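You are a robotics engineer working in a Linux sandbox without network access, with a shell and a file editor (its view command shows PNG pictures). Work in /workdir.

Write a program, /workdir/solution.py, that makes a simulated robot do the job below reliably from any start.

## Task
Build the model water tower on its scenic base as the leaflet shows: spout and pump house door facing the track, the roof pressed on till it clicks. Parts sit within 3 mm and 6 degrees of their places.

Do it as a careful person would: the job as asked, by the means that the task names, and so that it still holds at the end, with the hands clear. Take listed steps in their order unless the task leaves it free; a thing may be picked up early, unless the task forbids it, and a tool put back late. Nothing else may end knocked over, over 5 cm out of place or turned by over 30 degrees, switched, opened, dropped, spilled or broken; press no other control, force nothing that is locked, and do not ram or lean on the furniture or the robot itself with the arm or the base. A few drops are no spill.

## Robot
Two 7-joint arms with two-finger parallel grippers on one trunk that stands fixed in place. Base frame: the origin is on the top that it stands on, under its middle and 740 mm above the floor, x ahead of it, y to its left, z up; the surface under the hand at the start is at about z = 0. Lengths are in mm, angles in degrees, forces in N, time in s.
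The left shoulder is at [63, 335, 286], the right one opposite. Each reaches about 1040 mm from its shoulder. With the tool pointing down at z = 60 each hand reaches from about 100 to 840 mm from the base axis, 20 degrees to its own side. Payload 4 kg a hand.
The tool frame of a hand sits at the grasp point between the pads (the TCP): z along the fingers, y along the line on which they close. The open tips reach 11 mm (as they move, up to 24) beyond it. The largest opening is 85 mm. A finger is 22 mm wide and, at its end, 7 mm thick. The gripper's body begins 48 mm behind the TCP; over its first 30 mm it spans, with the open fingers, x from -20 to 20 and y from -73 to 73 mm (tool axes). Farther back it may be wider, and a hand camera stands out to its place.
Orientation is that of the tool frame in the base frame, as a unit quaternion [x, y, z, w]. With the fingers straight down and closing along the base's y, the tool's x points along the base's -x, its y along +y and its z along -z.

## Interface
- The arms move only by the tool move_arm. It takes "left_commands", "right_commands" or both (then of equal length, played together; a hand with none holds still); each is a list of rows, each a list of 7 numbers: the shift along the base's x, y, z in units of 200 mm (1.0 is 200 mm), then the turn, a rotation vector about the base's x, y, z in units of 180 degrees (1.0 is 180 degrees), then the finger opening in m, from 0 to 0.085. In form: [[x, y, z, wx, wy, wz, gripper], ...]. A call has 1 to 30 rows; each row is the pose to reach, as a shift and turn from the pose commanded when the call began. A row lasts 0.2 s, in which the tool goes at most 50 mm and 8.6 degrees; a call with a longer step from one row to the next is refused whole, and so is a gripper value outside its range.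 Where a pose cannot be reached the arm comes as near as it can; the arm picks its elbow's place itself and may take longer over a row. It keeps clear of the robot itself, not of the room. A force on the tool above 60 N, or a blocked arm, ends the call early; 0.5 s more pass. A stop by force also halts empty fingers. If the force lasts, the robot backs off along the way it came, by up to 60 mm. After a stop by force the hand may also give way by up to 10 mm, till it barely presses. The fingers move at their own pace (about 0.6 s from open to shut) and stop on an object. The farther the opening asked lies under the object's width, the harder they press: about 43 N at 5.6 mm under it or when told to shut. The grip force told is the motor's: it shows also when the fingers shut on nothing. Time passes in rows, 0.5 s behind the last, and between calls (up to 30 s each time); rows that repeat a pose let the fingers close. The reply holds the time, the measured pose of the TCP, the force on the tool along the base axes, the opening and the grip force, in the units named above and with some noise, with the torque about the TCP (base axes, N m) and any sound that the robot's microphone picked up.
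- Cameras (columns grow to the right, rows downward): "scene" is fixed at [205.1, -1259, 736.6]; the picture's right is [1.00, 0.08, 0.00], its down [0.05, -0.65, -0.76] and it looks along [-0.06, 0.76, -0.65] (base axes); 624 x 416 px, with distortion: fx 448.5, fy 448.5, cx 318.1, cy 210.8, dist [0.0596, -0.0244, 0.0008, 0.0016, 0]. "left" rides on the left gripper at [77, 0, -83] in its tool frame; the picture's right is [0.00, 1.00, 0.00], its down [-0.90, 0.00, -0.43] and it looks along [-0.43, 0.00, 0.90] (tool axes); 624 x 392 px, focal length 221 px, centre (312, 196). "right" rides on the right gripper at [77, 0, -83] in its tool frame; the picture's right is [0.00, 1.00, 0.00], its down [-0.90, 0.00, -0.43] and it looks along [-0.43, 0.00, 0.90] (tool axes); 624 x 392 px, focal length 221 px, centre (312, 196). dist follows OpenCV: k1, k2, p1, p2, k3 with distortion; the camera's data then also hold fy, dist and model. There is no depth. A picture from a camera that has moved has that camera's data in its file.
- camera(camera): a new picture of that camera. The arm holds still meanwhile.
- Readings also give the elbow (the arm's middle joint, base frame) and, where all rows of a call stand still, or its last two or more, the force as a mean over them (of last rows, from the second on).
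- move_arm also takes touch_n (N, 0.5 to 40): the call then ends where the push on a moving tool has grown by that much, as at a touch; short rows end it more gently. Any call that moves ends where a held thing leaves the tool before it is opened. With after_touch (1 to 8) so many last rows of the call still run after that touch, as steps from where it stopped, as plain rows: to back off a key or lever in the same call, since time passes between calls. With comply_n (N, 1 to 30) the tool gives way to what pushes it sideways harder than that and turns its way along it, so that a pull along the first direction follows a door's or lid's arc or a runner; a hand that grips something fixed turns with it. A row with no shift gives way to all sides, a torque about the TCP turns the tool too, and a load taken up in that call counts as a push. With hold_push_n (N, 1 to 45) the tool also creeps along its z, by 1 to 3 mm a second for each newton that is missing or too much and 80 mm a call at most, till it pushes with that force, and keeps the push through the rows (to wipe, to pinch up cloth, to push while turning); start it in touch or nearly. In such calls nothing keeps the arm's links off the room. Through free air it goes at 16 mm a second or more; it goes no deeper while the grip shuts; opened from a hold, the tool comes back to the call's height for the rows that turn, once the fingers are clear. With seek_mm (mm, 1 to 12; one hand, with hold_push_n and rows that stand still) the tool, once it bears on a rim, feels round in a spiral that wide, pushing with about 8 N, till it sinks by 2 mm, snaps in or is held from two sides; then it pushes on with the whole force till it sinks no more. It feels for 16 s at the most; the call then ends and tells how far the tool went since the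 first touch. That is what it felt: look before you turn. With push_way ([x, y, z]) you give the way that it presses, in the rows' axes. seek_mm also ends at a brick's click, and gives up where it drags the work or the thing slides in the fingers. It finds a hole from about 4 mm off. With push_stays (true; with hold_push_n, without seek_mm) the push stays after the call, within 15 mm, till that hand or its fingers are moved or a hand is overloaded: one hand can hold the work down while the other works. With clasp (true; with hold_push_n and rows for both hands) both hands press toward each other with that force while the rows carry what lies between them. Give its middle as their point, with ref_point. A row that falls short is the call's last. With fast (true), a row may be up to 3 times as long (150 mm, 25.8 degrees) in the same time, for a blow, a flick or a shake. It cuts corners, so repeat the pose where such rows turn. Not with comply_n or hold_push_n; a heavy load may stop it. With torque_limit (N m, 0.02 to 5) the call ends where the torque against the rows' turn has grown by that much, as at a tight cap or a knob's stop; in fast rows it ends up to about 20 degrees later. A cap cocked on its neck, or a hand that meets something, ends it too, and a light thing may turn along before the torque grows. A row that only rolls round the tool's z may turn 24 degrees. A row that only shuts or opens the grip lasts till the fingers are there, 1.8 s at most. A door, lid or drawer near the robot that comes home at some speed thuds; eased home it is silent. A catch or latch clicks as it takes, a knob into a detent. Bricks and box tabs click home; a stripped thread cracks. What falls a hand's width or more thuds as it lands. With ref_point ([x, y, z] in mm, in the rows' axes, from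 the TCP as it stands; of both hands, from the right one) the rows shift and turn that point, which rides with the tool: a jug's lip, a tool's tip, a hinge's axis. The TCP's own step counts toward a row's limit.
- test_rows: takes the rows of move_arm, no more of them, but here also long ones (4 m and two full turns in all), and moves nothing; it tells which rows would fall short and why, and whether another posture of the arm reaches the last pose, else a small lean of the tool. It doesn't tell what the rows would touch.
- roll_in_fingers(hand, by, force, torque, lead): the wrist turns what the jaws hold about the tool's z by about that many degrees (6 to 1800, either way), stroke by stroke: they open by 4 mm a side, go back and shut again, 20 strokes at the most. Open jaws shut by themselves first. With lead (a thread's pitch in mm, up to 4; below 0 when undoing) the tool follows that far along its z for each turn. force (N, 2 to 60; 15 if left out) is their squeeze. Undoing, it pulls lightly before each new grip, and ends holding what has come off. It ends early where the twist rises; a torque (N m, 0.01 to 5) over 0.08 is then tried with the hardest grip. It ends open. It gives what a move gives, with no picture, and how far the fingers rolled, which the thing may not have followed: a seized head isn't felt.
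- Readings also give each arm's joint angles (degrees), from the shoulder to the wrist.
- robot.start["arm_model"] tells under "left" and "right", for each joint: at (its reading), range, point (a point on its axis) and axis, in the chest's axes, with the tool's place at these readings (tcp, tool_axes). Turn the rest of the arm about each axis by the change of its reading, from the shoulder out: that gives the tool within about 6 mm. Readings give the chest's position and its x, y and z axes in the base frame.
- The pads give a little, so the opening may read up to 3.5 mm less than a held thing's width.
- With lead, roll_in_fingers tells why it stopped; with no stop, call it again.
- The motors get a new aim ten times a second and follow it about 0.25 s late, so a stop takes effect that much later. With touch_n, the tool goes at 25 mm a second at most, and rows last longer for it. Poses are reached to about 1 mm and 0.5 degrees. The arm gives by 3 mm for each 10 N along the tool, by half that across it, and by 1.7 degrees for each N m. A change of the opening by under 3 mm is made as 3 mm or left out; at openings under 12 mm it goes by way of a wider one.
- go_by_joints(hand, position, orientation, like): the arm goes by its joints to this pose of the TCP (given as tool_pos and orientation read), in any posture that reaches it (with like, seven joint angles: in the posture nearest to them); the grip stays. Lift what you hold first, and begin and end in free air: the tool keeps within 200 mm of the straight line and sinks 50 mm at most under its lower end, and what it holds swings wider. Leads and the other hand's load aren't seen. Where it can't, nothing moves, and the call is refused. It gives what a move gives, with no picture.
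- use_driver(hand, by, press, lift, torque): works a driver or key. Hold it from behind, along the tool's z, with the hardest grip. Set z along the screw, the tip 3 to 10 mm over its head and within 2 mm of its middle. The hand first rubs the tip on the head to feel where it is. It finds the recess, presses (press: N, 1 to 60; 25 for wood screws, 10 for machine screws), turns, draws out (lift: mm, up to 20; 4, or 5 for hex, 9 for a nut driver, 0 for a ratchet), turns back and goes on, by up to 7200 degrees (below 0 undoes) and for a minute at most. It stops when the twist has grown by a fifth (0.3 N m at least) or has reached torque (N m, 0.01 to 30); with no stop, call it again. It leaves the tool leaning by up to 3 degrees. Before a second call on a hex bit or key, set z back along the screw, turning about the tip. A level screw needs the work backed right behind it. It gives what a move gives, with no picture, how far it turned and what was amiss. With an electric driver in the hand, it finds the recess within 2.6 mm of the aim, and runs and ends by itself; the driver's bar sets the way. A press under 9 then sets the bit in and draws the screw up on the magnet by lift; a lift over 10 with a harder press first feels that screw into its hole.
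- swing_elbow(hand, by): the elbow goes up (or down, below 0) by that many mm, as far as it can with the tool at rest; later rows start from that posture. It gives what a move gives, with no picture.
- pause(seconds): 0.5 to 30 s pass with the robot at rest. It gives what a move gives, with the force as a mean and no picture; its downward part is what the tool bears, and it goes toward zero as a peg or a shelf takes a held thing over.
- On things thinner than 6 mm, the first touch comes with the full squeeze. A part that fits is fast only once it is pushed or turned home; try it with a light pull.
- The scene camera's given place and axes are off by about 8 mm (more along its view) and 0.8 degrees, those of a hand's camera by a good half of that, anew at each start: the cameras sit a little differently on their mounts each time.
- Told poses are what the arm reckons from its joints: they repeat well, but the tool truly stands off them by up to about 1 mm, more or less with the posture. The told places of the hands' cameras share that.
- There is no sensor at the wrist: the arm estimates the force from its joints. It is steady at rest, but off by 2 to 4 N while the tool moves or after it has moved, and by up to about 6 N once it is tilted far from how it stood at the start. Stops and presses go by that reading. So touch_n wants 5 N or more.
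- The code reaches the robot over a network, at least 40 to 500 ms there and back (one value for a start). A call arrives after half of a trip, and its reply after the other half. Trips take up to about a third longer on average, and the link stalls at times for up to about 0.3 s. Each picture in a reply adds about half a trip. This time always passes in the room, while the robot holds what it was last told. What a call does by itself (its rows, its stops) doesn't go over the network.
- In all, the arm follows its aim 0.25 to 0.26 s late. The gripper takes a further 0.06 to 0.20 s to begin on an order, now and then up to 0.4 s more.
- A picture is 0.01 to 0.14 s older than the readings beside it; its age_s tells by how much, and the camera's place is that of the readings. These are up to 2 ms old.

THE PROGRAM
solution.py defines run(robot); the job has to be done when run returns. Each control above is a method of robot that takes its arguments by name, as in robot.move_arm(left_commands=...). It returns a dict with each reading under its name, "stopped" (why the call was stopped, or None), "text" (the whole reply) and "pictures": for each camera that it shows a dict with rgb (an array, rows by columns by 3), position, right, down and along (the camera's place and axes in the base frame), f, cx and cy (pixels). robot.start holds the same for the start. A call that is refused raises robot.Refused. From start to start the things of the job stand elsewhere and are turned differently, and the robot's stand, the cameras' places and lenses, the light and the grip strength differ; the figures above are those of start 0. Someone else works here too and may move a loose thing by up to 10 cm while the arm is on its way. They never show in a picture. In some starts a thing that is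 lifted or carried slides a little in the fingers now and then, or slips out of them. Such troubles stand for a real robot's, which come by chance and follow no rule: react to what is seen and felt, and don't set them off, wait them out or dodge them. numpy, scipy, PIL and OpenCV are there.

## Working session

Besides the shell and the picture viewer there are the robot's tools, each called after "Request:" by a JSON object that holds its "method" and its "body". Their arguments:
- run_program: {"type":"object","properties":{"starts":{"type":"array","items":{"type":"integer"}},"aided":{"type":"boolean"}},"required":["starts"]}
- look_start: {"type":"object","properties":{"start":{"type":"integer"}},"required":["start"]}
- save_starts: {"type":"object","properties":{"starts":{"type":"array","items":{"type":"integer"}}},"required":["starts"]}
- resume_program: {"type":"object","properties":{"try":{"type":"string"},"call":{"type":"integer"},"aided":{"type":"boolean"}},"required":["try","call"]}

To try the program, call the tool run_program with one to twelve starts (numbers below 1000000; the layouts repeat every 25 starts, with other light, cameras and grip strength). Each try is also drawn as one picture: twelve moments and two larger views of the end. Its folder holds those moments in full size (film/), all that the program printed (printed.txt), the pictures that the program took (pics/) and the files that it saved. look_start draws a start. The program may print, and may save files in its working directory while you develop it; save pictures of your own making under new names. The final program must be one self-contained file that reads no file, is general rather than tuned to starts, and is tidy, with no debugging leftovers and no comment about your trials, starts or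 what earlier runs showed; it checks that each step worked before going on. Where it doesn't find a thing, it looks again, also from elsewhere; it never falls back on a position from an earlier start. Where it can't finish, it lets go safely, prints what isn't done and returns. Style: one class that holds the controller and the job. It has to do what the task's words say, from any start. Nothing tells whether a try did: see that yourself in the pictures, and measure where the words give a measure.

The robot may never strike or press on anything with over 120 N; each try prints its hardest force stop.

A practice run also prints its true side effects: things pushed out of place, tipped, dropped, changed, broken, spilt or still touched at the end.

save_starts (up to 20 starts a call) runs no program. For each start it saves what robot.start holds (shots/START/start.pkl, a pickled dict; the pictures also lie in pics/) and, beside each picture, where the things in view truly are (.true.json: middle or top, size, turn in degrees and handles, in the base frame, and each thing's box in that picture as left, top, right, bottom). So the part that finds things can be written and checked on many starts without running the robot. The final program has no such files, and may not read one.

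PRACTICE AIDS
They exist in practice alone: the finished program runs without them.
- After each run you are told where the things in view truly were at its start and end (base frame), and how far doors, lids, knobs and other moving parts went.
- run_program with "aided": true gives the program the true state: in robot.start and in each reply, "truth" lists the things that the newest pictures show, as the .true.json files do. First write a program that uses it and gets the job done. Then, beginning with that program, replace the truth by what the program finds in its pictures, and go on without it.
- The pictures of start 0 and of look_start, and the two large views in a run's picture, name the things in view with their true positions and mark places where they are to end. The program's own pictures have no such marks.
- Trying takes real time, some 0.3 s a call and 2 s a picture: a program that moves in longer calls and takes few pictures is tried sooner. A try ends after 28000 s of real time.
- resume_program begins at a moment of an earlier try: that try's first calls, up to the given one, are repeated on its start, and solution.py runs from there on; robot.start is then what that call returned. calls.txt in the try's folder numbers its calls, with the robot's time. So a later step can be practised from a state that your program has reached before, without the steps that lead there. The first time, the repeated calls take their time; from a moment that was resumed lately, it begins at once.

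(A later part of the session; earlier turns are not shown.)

Request:
{"method": "run_program", "body": {"starts": [700,701,702,703,704,705,706,707,708,709,710,711]}}

```text
start 700: the program ran to its end; ended at 812 s after 449 calls; force stops 0; side effects: none; picture: runs/038_start700/film.png
truly, at the start (base frame, mm): scenic base middle [232.0, -560.0, 11.0], turned 8.0 degrees; timber bent middle [319.0, -352.0, 34.0], turned -87.0 degrees; timber bent middle [236.0, -294.0, 34.0], turned -84.0 degrees; pipe housing middle [276.0, -438.0, 31.0], turned -177.0 degrees; tower ladder middle [94.0, -635.0, 59.0], turned -79.0 degrees; pump house middle [462.0, -754.0, 26.0], turned -167.0 degrees; tank platform middle [189.0, -379.0, 8.0], turned -64.0 degrees; water tank middle [309.0, -690.0, 25.0], turned 172.0 degrees; water spout middle [82.0, -595.0, 25.0], turned -166.0 degrees; tank roof middle [216.0, -814.0, 16.0], turned 55.0 degrees; water tower leaflet middle [519.0, -478.0, 133.0], turned -75.0 degrees; track curve middle [352.0, -61.0, 20.0], turned -90.0 degrees; track curve middle [352.0, -125.0, 20.0], turned -90.0 degrees; helix leaflet middle [619.0, 165.0, 133.0], turned -90.0 degrees; track curve middle [352.0, -189.0, 20.0], turned -90.0 degrees; thumb nut middle [189.0, -228.0, 7.0], turned 90.0 degrees
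truly, at the end (base frame, mm): scenic base middle [232.0, -560.0, 11.0], turned 8.0 degrees; timber bent middle [185.0, -549.0, 48.0], turned 8.0 degrees; timber bent middle [231.0, -543.0, 48.0], turned -172.0 degrees; pipe housing middle [208.0, -545.0, 45.0], turned -82.0 degrees; tower ladder middle [158.0, -553.0, 73.0], turned -171.0 degrees; pump house middle [287.0, -531.0, 40.0], turned 8.0 degrees; tank platform middle [210.0, -556.0, 83.0], turned 8.0 degrees; water tank middle [208.0, -546.0, 109.0], turned -101.0 degrees; water spout middle [214.0, -592.0, 109.0], turned 8.0 degrees; tank roof middle [208.0, -546.0, 144.0], turned 44.0 degrees
The water tower is built.

start 701: the program ran to its end; ended at 804 s after 430 calls; force stops 0; side effects: none; picture: runs/038_start701/film.png
truly, at the start (base frame, mm): scenic base middle [370.0, 399.0, 11.0], turned -45.0 degrees; timber bent middle [468.0, 439.0, 34.0], turned -139.0 degrees; timber bent middle [542.0, 468.0, 34.0], turned -154.0 degrees; pipe housing middle [416.0, 701.0, 31.0], turned 177.0 degrees; tower ladder middle [186.0, 432.0, 59.0], turned -147.0 degrees; pump house middle [267.0, 114.0, 26.0], turned -101.0 degrees; tank platform middle [421.0, 529.0, 8.0], turned -129.0 degrees; water tank middle [215.0, 234.0, 25.0], turned -34.0 degrees; water spout middle [233.0, 400.0, 25.0], turned -127.0 degrees; tank roof middle [205.0, 538.0, 16.0], turned 73.0 degrees; thumb nut middle [468.0, 624.0, 7.0], turned 45.0 degrees; white spacer middle [501.0, 660.0, 19.0], turned -135.0 degrees; track curve middle [611.0, 537.0, 20.0], turned -135.0 degrees; white spacer middle [535.0, 694.0, 19.0], turned -135.0 degrees; track curve middle [656.0, 582.0, 20.0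], turned -135.0 degrees; white spacer middle [569.0, 728.0, 19.0], turned -135.0 degrees
truly, at the end (base frame, mm): scenic base middle [370.0, 399.0, 11.0], turned -45.0 degrees; timber bent middle [351.0, 444.0, 48.0], turned 135.0 degrees; timber bent middle [383.0, 411.0, 48.0], turned -45.0 degrees; pipe housing middle [367.0, 427.0, 45.0], turned -45.0 degrees; tower ladder middle [332.0, 462.0, 73.0], turned -45.0 degrees; pump house middle [426.0, 373.0, 40.0], turned -45.0 degrees; tank platform middle [359.0, 420.0, 83.0], turned -45.0 degrees; water tank middle [367.0, 427.0, 109.0], turned 78.0 degrees; water spout middle [333.0, 394.0, 109.0], turned -45.0 degrees; tank roof middle [367.0, 427.0, 144.0], turned -85.0 degrees
Setback: the tank is no longer where it was.
The water tower is built.

start 702: the program ran to its end; ended at 1467 s after 623 calls; force stops 0; side effects: none; picture: runs/038_start702/film.png
truly, at the start (base frame, mm): scenic base middle [199.0, -520.0, 11.0], turned -9.0 degrees; timber bent middle [294.0, -369.0, 34.0], turned -123.0 degrees; timber bent middle [196.0, -421.0, 34.0], turned -88.0 degrees; pipe housing middle [371.0, -414.0, 31.0], turned 76.0 degrees; tower ladder middle [286.0, -623.0, 59.0], turned -91.0 degrees; pump house middle [37.0, -671.0, 26.0], turned 148.0 degrees; tank platform middle [192.0, -298.0, 8.0], turned -90.0 degrees; water tank middle [330.0, -723.0, 25.0], turned 23.0 degrees; water spout middle [334.0, -539.0, 25.0], turned -61.0 degrees; tank roof middle [215.0, -860.0, 16.0], turned 124.0 degrees; helix leaflet middle [619.0, 165.0, 133.0], turned -90.0 degrees; track curve middle [352.0, -61.0, 20.0], turned -90.0 degrees; track curve middle [352.0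, -125.0, 20.0], turned -90.0 degrees; track curve middle [352.0, -189.0, 20.0], turned -90.0 degrees; water tower leaflet middle [534.0, -578.0, 133.0], turned -99.0 degrees
truly, at the end (base frame, mm): scenic base middle [199.0, -520.0, 11.0], turned -9.0 degrees; timber bent middle [157.0, -496.0, 48.0], turned -8.0 degrees; timber bent middle [203.0, -503.0, 48.0], turned -9.0 degrees; pipe housing middle [180.0, -499.0, 45.0], turned 171.0 degrees; tower ladder middle [130.0, -491.0, 73.0], turned -9.0 degrees; pump house middle [259.0, -507.0, 40.0], turned -9.0 degrees; tank platform middle [178.0, -510.0, 83.0], turned -9.0 degrees; water tank middle [180.0, -499.0, 109.0], turned -8.0 degrees; water spout middle [173.0, -546.0, 109.0], turned -9.0 degrees; tank roof middle [180.0, -499.0, 144.0], turned -76.0 degrees
Setback: the bent slipped out of the fingers.
Setback: the roof slipped out of the fingers.
Setback: the pump house is no longer where it was.
The water tower is built.

start 703: the program ran to its end; ended at 679 s after 402 calls; force stops 0; side effects: none; picture: runs/038_start703/film.png
truly, at the start (base frame, mm): scenic base middle [239.0, -410.0, 11.0], turned -79.0 degrees; timber bent middle [354.0, -256.0, 34.0], turned -106.0 degrees; timber bent middle [260.0, -163.0, 34.0], turned -92.0 degrees; pipe housing middle [124.0, -210.0, 31.0], turned 65.0 degrees; tower ladder middle [318.0, -616.0, 59.0], turned -103.0 degrees; pump house middle [270.0, -557.0, 26.0], turned 102.0 degrees; tank platform middle [374.0, -371.0, 8.0], turned 14.0 degrees; water tank middle [230.0, -667.0, 25.0], turned -168.0 degrees; water spout middle [283.0, -225.0, 25.0], turned -163.0 degrees; tank roof middle [348.0, -687.0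, 16.0], turned 127.0 degrees; track curve middle [352.0, -89.0, 20.0], turned -90.0 degrees; track curve middle [352.0, -25.0, 20.0], turned -90.0 degrees; track curve middle [352.0, 39.0, 20.0], turned -90.0 degrees; water tower leaflet middle [569.0, -416.0, 133.0], turned -102.0 degrees; helix leaflet middle [619.0, 265.0, 133.0], turned -90.0 degrees; white spacer middle [187.0, -79.0, 19.0], turned -90.0 degrees
truly, at the end (base frame, mm): scenic base middle [239.0, -410.0, 11.0], turned -79.0 degrees; timber bent middle [257.0, -407.0, 48.0], turned 101.0 degrees; timber bent middle [248.0, -362.0, 48.0], turned 101.0 degrees; pipe housing middle [253.0, -384.0, 45.0], turned -79.0 degrees; tower ladder middle [243.0, -336.0, 73.0], turned -80.0 degrees; pump house middle [271.0, -463.0, 40.0], turned -79.0 degrees; tank platform middle [242.0, -387.0, 83.0], turned -78.0 degrees; water tank middle [253.0, -385.0, 109.0], turned -79.0 degrees; water spout middle [207.0, -395.0, 109.0], turned -78.0 degrees; tank roof middle [253.0, -385.0, 144.0], turned -127.0 degrees
The water tower is built.

start 704: the program ran to its end; ended at 899 s after 456 calls; force stops 0; side effects: none; picture: runs/038_start704/film.png
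truly, at the start (base frame, mm): scenic base middle [304.0, 373.0, 11.0], turned -134.0 degrees; timber bent middle [478.0, 420.0, 34.0], turned -166.0 degrees; timber bent middle [474.0, 353.0, 34.0], turned -136.0 degrees; pipe housing middle [365.0, 607.0, 31.0], turned -158.0 degrees; tower ladder middle [214.0, 193.0, 59.0], turned -156.0 degrees; pump house middle [66.0, 235.0, 26.0], turned -70.0 degrees; tank platform middle [365.0, 522.0, 8.0], turned 50.0 degrees; water tank middle [-42.0, 366.0, 25.0], turned 75.0 degrees; water spout middle [359.0, 234.0, 25.0], turned -90.0 degrees; tank roof middle [168.0, 438.0, 16.0], turned 115.0 degrees; water tower leaflet middle [487.0, 143.0, 133.0], turned -139.0 degrees; thumb nut middle [468.0, 624.0, 7.0], turned 45.0 degrees; white spacer middle [501.0, 660.0, 19.0], turned -135.0 degrees; track curve middle [611.0, 537.0, 20.0], turned -135.0 degrees; white spacer middle [535.0, 694.0, 19.0], turned -135.0 degrees; track curve middle [656.0, 582.0, 20.0], turned -135.0 degrees
truly, at the end (base frame, mm): scenic base middle [304.0, 373.0, 11.0], turned -134.0 degrees; timber bent middle [316.0, 360.0, 48.0], turned -134.0 degrees; timber bent middle [348.0, 393.0, 48.0], turned 46.0 degrees; pipe housing middle [332.0, 377.0, 45.0], turned 46.0 degrees; tower ladder middle [366.0, 413.0, 73.0], turned -133.0 degrees; pump house middle [280.0, 316.0, 40.0], turned -134.0 degrees; tank platform middle [324.0, 384.0, 83.0], turned -133.0 degrees; water tank middle [332.0, 376.0, 109.0], turned -129.0 degrees; water spout middle [298.0, 409.0, 109.0], turned -133.0 degrees; tank roof middle [332.0, 376.0, 144.0], turned -17.0 degrees
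The water tower is built.

start 705: the program ran to its end; ended at 1607 s after 636 calls; force stops 0; side effects: none; picture: runs/038_start705/film.png
truly, at the start (base frame, mm): scenic base middle [198.0, 519.0, 11.0], turned 43.0 degrees; timber bent middle [427.0, 405.0, 34.0], turned -123.0 degrees; timber bent middle [483.0, 416.0, 34.0], turned -115.0 degrees; pipe housing middle [285.0, 345.0, 31.0], turned -80.0 degrees; tower ladder middle [223.0, 315.0, 59.0], turned -148.0 degrees; pump house middle [103.0, 241.0, 26.0], turned 47.0 degrees; tank platform middle [362.0, 486.0, 8.0], turned 68.0 degrees; water tank middle [314.0, 261.0, 25.0], turned -147.0 degrees; water spout middle [301.0, 417.0, 25.0], turned -165.0 degrees; tank roof middle [364.0, 324.0, 16.0], turned 129.0 degrees; water tower leaflet middle [445.0, 165.0, 133.0], turned -137.0 degrees; thumb nut middle [468.0, 624.0, 7.0], turned 45.0 degrees; track curve middle [611.0, 537.0, 20.0], turned -135.0 degrees; white spacer middle [501.0, 660.0, 19.0], turned -135.0 degrees; white spacer middle [535.0, 694.0, 19.0], turned -135.0 degrees; track curve middle [656.0, 582.0, 20.0], turned -135.0 degrees
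truly, at the end (base frame, mm): scenic base middle [198.0, 519.0, 11.0], turned 43.0 degrees; timber bent middle [152.0, 502.0, 48.0], turned -138.0 degrees; timber bent middle [187.0, 533.0, 48.0], turned -137.0 degrees; pipe housing middle [169.0, 517.0, 45.0], turned -48.0 degrees; tower ladder middle [132.0, 483.0, 73.0], turned -138.0 degrees; pump house middle [226.0, 574.0, 40.0], turned 43.0 degrees; tank platform middle [177.0, 509.0, 83.0], turned 42.0 degrees; water tank middle [170.0, 517.0, 109.0], turned -39.0 degrees; water spout middle [202.0, 482.0, 109.0], turned 43.0 degrees; tank roof middle [170.0, 517.0, 144.0], turned -66.0 degrees
Setback: the spout slipped out of the fingers.
Setback: the pump house is no longer where it was.
The water tower is built.

start 706: the program ran to its end; ended at 1021 s after 468 calls; force stops 0; side effects: none; picture: runs/038_start706/film.png
truly, at the start (base frame, mm): scenic base middle [307.0, -3.0, 11.0], turned -80.0 degrees; timber bent middle [209.0, 123.0, 34.0], turned -88.0 degrees; timber bent middle [352.0, 251.0, 34.0], turned -114.0 degrees; pipe housing middle [131.0, 0.0, 31.0], turned -104.0 degrees; tower ladder middle [185.0, 26.0, 59.0], turned -119.0 degrees; pump house middle [226.0, -148.0, 26.0], turned -78.0 degrees; tank platform middle [190.0, 228.0, 8.0], turned -125.0 degrees; water tank middle [21.0, 115.0, 25.0], turned -59.0 degrees; water spout middle [412.0, -194.0, 25.0], turned 94.0 degrees; tank roof middle [63.0, -85.0, 16.0], turned 171.0 degrees; water tower leaflet middle [532.0, 56.0, 133.0], turned -100.0 degrees; track curve middle [352.0, 411.0, 20.0], turned -90.0 degrees; track curve middle [352.0, 475.0, 20.0], turned -90.0 degrees; track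 curve middle [352.0, 539.0, 20.0], turned -90.0 degrees; thumb nut middle [189.0, 372.0, 7.0], turned 90.0 degrees; white spacer middle [187.0, 421.0, 19.0], turned -90.0 degrees
truly, at the end (base frame, mm): scenic base middle [307.0, -3.0, 11.0], turned -80.0 degrees; timber bent middle [318.0, 45.0, 48.0], turned 99.0 degrees; timber bent middle [325.0, -1.0, 48.0], turned -81.0 degrees; pipe housing middle [321.0, 22.0, 45.0], turned 9.0 degrees; tower ladder middle [313.0, 71.0, 73.0], turned 100.0 degrees; pump house middle [339.0, -57.0, 40.0], turned -80.0 degrees; tank platform middle [311.0, 20.0, 83.0], turned -81.0 degrees; water tank middle [322.0, 22.0, 109.0], turned 86.0 degrees; water spout middle [275.0, 15.0, 109.0], turned -81.0 degrees; tank roof middle [322.0, 22.0, 144.0], turned 22.0 degrees
Setback: the platform is no longer where it was.
The water tower is built.

start 707: the program ran to its end; ended at 1520 s after 613 calls; force stops 0; side effects: none; picture: runs/038_start707/film.png
truly, at the start (base frame, mm): scenic base middle [316.0, 447.0, 11.0], turned 143.0 degrees; timber bent middle [413.0, 548.0, 34.0], turned -150.0 degrees; timber bent middle [383.0, 525.0, 34.0], turned -142.0 degrees; pipe housing middle [231.0, 601.0, 31.0], turned 74.0 degrees; tower ladder middle [174.0, 297.0, 59.0], turned -105.0 degrees; pump house middle [292.0, 288.0, 26.0], turned 162.0 degrees; tank platform middle [456.0, 342.0, 8.0], turned -76.0 degrees; water tank middle [213.0, 66.0, 25.0], turned -63.0 degrees; water spout middle [191.0, 514.0, 25.0], turned 103.0 degrees; tank roof middle [121.0, 227.0, 16.0], turned 98.0 degrees; water tower leaflet middle [542.0, 177.0, 133.0], turned -132.0 degrees; thumb nut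 middle [468.0, 624.0, 7.0], turned 45.0 degrees; white spacer middle [501.0, 660.0, 19.0], turned -135.0 degrees; white spacer middle [535.0, 694.0, 19.0], turned -135.0 degrees; track curve middle [611.0, 537.0, 20.0], turned -135.0 degrees; white spacer middle [569.0, 728.0, 19.0], turned -135.0 degrees
truly, at the end (base frame, mm): scenic base middle [316.0, 447.0, 11.0], turned 143.0 degrees; timber bent middle [305.0, 432.0, 48.0], turned 143.0 degrees; timber bent middle [341.0, 405.0, 48.0], turned 143.0 degrees; pipe housing middle [323.0, 419.0, 45.0], turned -126.0 degrees; tower ladder middle [363.0, 389.0, 73.0], turned -37.0 degrees; pump house middle [257.0, 464.0, 40.0], turned 143.0 degrees; tank platform middle [330.0, 427.0, 83.0], turned 143.0 degrees; water tank middle [323.0, 418.0, 109.0], turned -108.0 degrees; water spout middle [352.0, 456.0, 109.0], turned 143.0 degrees; tank roof middle [323.0, 418.0, 144.0], turned 61.0 degrees
Setback: the pump house slipped out of the fingers.
The water tower is built.

start 708: the program ran to its end; ended at 882 s after 466 calls; force stops 0; side effects: none; picture: runs/038_start708/film.png
truly, at the start (base frame, mm): scenic base middle [222.0, -407.0, 11.0], turned -83.0 degrees; timber bent middle [356.0, -356.0, 34.0], turned -70.0 degrees; timber bent middle [264.0, -176.0, 34.0], turned -72.0 degrees; pipe housing middle [363.0, -252.0, 31.0], turned -86.0 degrees; tower ladder middle [275.0, -580.0, 59.0], turned -89.0 degrees; pump house middle [84.0, -605.0, 26.0], turned -23.0 degrees; tank platform middle [204.0, -254.0, 8.0], turned -81.0 degrees; water tank middle [84.0, -489.0, 25.0], turned -61.0 degrees; water spout middle [377.0, -410.0, 25.0], turned 165.0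 degrees; tank roof middle [279.0, -641.0, 16.0], turned -19.0 degrees; track curve middle [352.0, -25.0, 20.0], turned -90.0 degrees; track curve middle [352.0, 39.0, 20.0], turned -90.0 degrees; track curve middle [352.0, -89.0, 20.0], turned -90.0 degrees; white spacer middle [187.0, -79.0, 19.0], turned -90.0 degrees; thumb nut middle [189.0, -128.0, 7.0], turned 90.0 degrees; helix leaflet middle [619.0, 265.0, 133.0], turned -90.0 degrees
truly, at the end (base frame, mm): scenic base middle [222.0, -407.0, 11.0], turned -83.0 degrees; timber bent middle [235.0, -361.0, 48.0], turned -83.0 degrees; timber bent middle [240.0, -406.0, 48.0], turned 97.0 degrees; pipe housing middle [237.0, -383.0, 45.0], turned -83.0 degrees; tower ladder middle [231.0, -333.0, 73.0], turned -83.0 degrees; pump house middle [251.0, -462.0, 40.0], turned -83.0 degrees; tank platform middle [227.0, -385.0, 83.0], turned -83.0 degrees; water tank middle [238.0, -384.0, 109.0], turned 15.0 degrees; water spout middle [191.0, -390.0, 109.0], turned -83.0 degrees; tank roof middle [238.0, -384.0, 144.0], turned 12.0 degrees
Setback: the platform slipped out of the fingers.
The water tower is built.

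start 709: the program ran to its end; ended at 1165 s after 510 calls; force stops 0; side effects: none; picture: runs/038_start709/film.png
truly, at the start (base frame, mm): scenic base middle [154.0, -37.0, 11.0], turned -2.0 degrees; timber bent middle [327.0, 102.0, 34.0], turned -51.0 degrees; timber bent middle [394.0, 187.0, 34.0], turned -65.0 degrees; pipe housing middle [292.0, 6.0, 31.0], turned 63.0 degrees; tower ladder middle [331.0, -136.0, 59.0], turned -65.0 degrees; pump house middle [400.0, -85.0, 26.0], turned 84.0 degrees; tank platform middle [77.0, 100.0, 8.0], turned -28.0 degrees; water tank middle [60.0, -165.0, 25.0], turned -111.0 degrees; tank roof middle [386.0, 25.0, 16.0], turned 30.0 degrees; water tower leaflet middle [553.0, 14.0, 133.0], turned -93.0 degrees; track curve middle [352.0, 311.0, 20.0], turned -90.0 degrees; track curve middle [352.0, 375.0, 20.0], turned -90.0 degrees; thumb nut middle [189.0, 272.0, 7.0], turned 90.0 degrees; white spacer middle [187.0, 321.0, 19.0], turned -90.0 degrees; track curve middle [352.0, 439.0, 20.0], turned -90.0 degrees
truly, at the end (base frame, mm): scenic base middle [154.0, -37.0, 11.0], turned -2.0 degrees; timber bent middle [156.0, -19.0, 48.0], turned 178.0 degrees; timber bent middle [110.0, -17.0, 48.0], turned -2.0 degrees; pipe housing middle [133.0, -18.0, 45.0], turned 88.0 degrees; tower ladder middle [83.0, -16.0, 73.0], turned -2.0 degrees; pump house middle [213.0, -16.0, 40.0], turned -2.0 degrees; tank platform middle [132.0, -29.0, 83.0], turned -2.0 degrees; water tank middle [133.0, -17.0, 109.0], turned -113.0 degrees; water spout middle [131.0, -65.0, 109.0], turned -2.0 degrees; tank roof middle [133.0, -17.0, 144.0], turned 146.0 degrees
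Setback: the bent slipped out of the fingers.
Setback: the platform did not come between the pads as it should.
The water tower is built.

start 710: the program ran to its end; ended at 857 s after 434 calls; force stops 0; side effects: none; picture: runs/038_start710/film.png
truly, at the start (base frame, mm): scenic base middle [294.0, 564.0, 11.0], turned -154.0 degrees; timber bent middle [509.0, 370.0, 34.0], turned -141.0 degrees; timber bent middle [468.0, 521.0, 34.0], turned -120.0 degrees; pipe housing middle [452.0, 433.0, 31.0], turned -168.0 degrees; tower ladder middle [131.0, 298.0, 59.0], turned -169.0 degrees; pump house middle [152.0, 211.0, 26.0], turned -141.0 degrees; tank platform middle [330.0, 351.0, 8.0], turned 114.0 degrees; water tank middle [226.0, 284.0, 25.0], turned -69.0 degrees; water spout middle [199.0, 85.0, 25.0], turned 112.0 degrees; tank roof middle [57.0, 160.0, 16.0], turned 99.0 degrees; water tower leaflet middle [525.0, 156.0, 133.0], turned -138.0 degrees; thumb nut middle [468.0, 624.0, 7.0], turned 45.0 degrees; white spacer middle [501.0, 660.0, 19.0], turned -135.0 degrees; white spacer middle [535.0, 694.0, 19.0], turned -135.0 degrees; track curve middle [611.0, 537.0, 20.0], turned -135.0 degrees; white spacer middle [569.0, 728.0, 19.0], turned -135.0 degrees
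truly, at the end (base frame, mm): scenic base middle [294.0, 564.0, 11.0], turned -154.0 degrees; timber bent middle [301.0, 547.0, 48.0], turned 26.0 degrees; timber bent middle [342.0, 567.0, 48.0], turned 26.0 degrees; pipe housing middle [322.0, 557.0, 45.0], turned -64.0 degrees; tower ladder middle [366.0, 579.0, 73.0], turned -153.0 degrees; pump house middle [251.0, 519.0, 40.0], turned -154.0 degrees; tank platform middle [316.0, 567.0, 83.0], turned -154.0 degrees; water tank middle [321.0, 557.0, 109.0], turned -112.0 degrees; water spout middle [300.0, 600.0, 109.0], turned -154.0 degrees; tank roof middle [321.0, 557.0, 144.0], turned 60.0 degrees
The water tower is built.

start 711: the program ran to its end; ended at 701 s after 400 calls; force stops 0; side effects: none; picture: runs/038_start711/film.png
truly, at the start (base frame, mm): scenic base middle [242.0, -500.0, 11.0], turned -90.0 degrees; timber bent middle [262.0, -355.0, 34.0], turned -87.0 degrees; timber bent middle [176.0, -369.0, 34.0], turned -84.0 degrees; pipe housing middle [124.0, -441.0, 31.0], turned -5.0 degrees; tower ladder middle [307.0, -624.0, 59.0], turned -92.0 degrees; pump house middle [75.0, -537.0, 26.0], turned -94.0 degrees; tank platform middle [352.0, -483.0, 8.0], turned 4.0 degrees; water tank middle [111.0, -626.0, 25.0], turned 28.0 degrees; water spout middle [272.0, -719.0, 25.0], turned -129.0 degrees; tank roof middle [375.0, -607.0, 16.0], turned 71.0 degrees; track curve middle [352.0, -61.0, 20.0], turned -90.0 degrees; track curve middle [352.0, -125.0, 20.0], turned -90.0 degrees; track curve middle [352.0, -189.0, 20.0], turned -90.0 degrees; white spacer middle [187.0, -131.0, 19.0], turned -90.0 degrees; helix leaflet middle [619.0, 165.0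, 133.0], turned -90.0 degrees; white spacer middle [187.0, -179.0, 19.0], turned -90.0 degrees
truly, at the end (base frame, mm): scenic base middle [242.0, -500.0, 11.0], turned -90.0 degrees; timber bent middle [260.0, -455.0, 48.0], turned -90.0 degrees; timber bent middle [260.0, -501.0, 48.0], turned -90.0 degrees; pipe housing middle [260.0, -478.0, 45.0], turned 0.0 degrees; tower ladder middle [260.0, -428.0, 73.0], turned 92.0 degrees; pump house middle [264.0, -558.0, 40.0], turned -90.0 degrees; tank platform middle [250.0, -478.0, 83.0], turned -90.0 degrees; water tank middle [261.0, -479.0, 109.0], turned 123.0 degrees; water spout middle [214.0, -479.0, 109.0], turned -90.0 degrees; tank roof middle [261.0, -479.0, 144.0], turned -71.0 degrees
The water tower is built.
```

```bash
cd /workdir && python3 - <<'EOF'
s=open('tmp/chk.py').read(); i=s.index('E={'); j=s.index('G=[')
E='''E={700:"232 -560 11 8;185 -549 48 8;231 -543 48 -172;208 -545 45 -82;158 -553 73 -171;287 -531 40 8;210 -556 83 8;208 -546 109 -101;214 -592 109 8;208 -546 144 44",
701:"370 399 11 -45;351 444 48 135;383 411 48 -45;367 427 45 -45;332 462 73 -45;426 373 40 -45;359 420 83 -45;367 427 109 78;333 394 109 -45;367 427 144 -85",
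702:"199 -520 11 -9;157 -496 48 -8;203 -503 48 -9;180 -499 45 171;130 -491 73 -9;259 -507 40 -9;178 -510 83 -9;180 -499 109 -8;173 -546 109 -9;180 -499 144 -76",
703:"239 -410 11 -79;257 -407 48 101;248 -362 48 101;253 -384 45 -79;243 -336 73 -80;271 -463 40 -79;242 -387 83 -78;253 -385 109 -79;207 -395 109 -78;253 -385 144 -127",
704:"304 373 11 -134;316 360 48 -134;348 393 48 46;332 377 45 46;366 413 73 -133;280 316 40 -134;324 384 83 -133;332 376 109 -129;298 409 109 -133;332 376 144 -17",
705:"198 519 11 43;152 502 48 -138;187 533 48 -137;169 517 45 -48;132 483 73 -138;226 574 40 43;177 509 83 42;170 517 109 -39;202 482 109 43;170 517 144 -66",
706:"307 -3 11 -80;318 45 48 99;325 -1 48 -81;321 22 45 9;313 71 73 100;339 -57 40 -80;311 20 83 -81;322 22 109 86;275 15 109 -81;322 22 144 22",
707:"316 447 11 143;305 432 48 143;341 405 48 143;323 419 45 -126;363 389 73 -37;257 464 40 143;330 427 83 143;323 418 109 -108;352 456 109 143;323 418 144 61",
708:"222 -407 11 -83;235 -361 48 -83;240 -406 48 97;237 -383 45 -83;231 -333 73 -83;251 -462 40 -83;227 -385 83 -83;238 -384 109 15;191 -390 109 -83;238 -384 144 12",
709:"154 -37 11 -2;156 -19 48 178;110 -17 48 -2;133 -18 45 88;83 -16 73 -2;213 -16 40 -2;132 -29 83 -2;133 -17 109 -113;131 -65 109 -2;133 -17 144 146",
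710:"294 564 11 -154;301 547 48 26;342 567 48 26;322 557 45 -64;366 579 73 -153;251 519 40 -154;316 567 83 -154;321 557 109 -112;300 600 109 -154;321 557 144 60",
711:"242 -500 11 -90;260 -455 48 -90;260 -501 48 -90;260 -478 45 0;260 -428 73 92;264 -558 40 -90;250 -478 83 -90;261 -479 109 123;214 -479 109 -90;261 -479 144 -71"}
'''
exec(s[:i]+E+s[j:])
EOF
cmp solution.py tmp/solution_038.py && echo same; grep -n "open(\|pickle\|truth\|print(" solution.py | cut -c1-110; python3 - <<'EOF'
import glob,cv2,numpy as np
ims=[]
for s in (702,705,707,709):
    for f in sorted(glob.glob(f'/workdir/runs/038_start{s}/pics/*.png'),key=lambda f:int(f.split('/')[-1].split('_')[0]))[-4::2]:
        im=cv2.resize(cv2.imread(f)[20:260,192:432],None,fx=1.25,fy=1.25,interpolation=cv2.INTER_CUBIC); im=(255*(im/255.)**.75).astype('u1'); cv2.putText(im,str(s),(4,16),0,.6,(0,255,255),2); ims.append(im)
cv2.imwrite('/workdir/tmp/a.png',np.vstack([np.hstack(ims[0::2]),np.hstack(ims[1::2])]))
EOF
```

```text
700 worst mm 1.1 worst deg 1
701 worst mm 0.9 worst deg 0
702 worst mm 0.9 worst deg 1
703 worst mm 1.3 worst deg 1
704 worst mm 1.2 worst deg 1
705 worst mm 1.1 worst deg 1
706 worst mm 1.4 worst deg 1
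707 worst mm 1.4 worst deg 1
708 worst mm 1.4 worst deg 0
709 worst mm 1.3 worst deg 0
710 worst mm 1.1 worst deg 1
711 worst mm 1.4 worst deg 2
same
1248:        def is_open(a, b):
1257:            blocked = next((leg for leg in pairwise(way) if not is_open(*leg)), None)
1860:                print(f'Setback: {setback}.')
1876:            print('The water tower is built.')
1879:            print(f'Stopped, as {trouble}. Not done: {undone}.')
```

View /workdir/tmp/a.png

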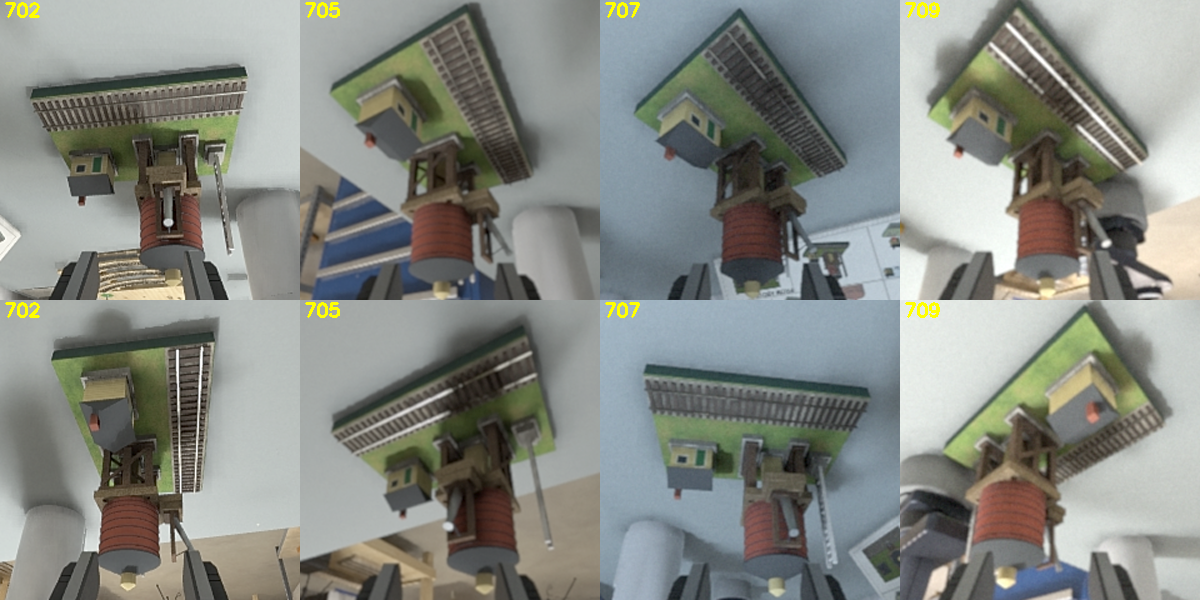

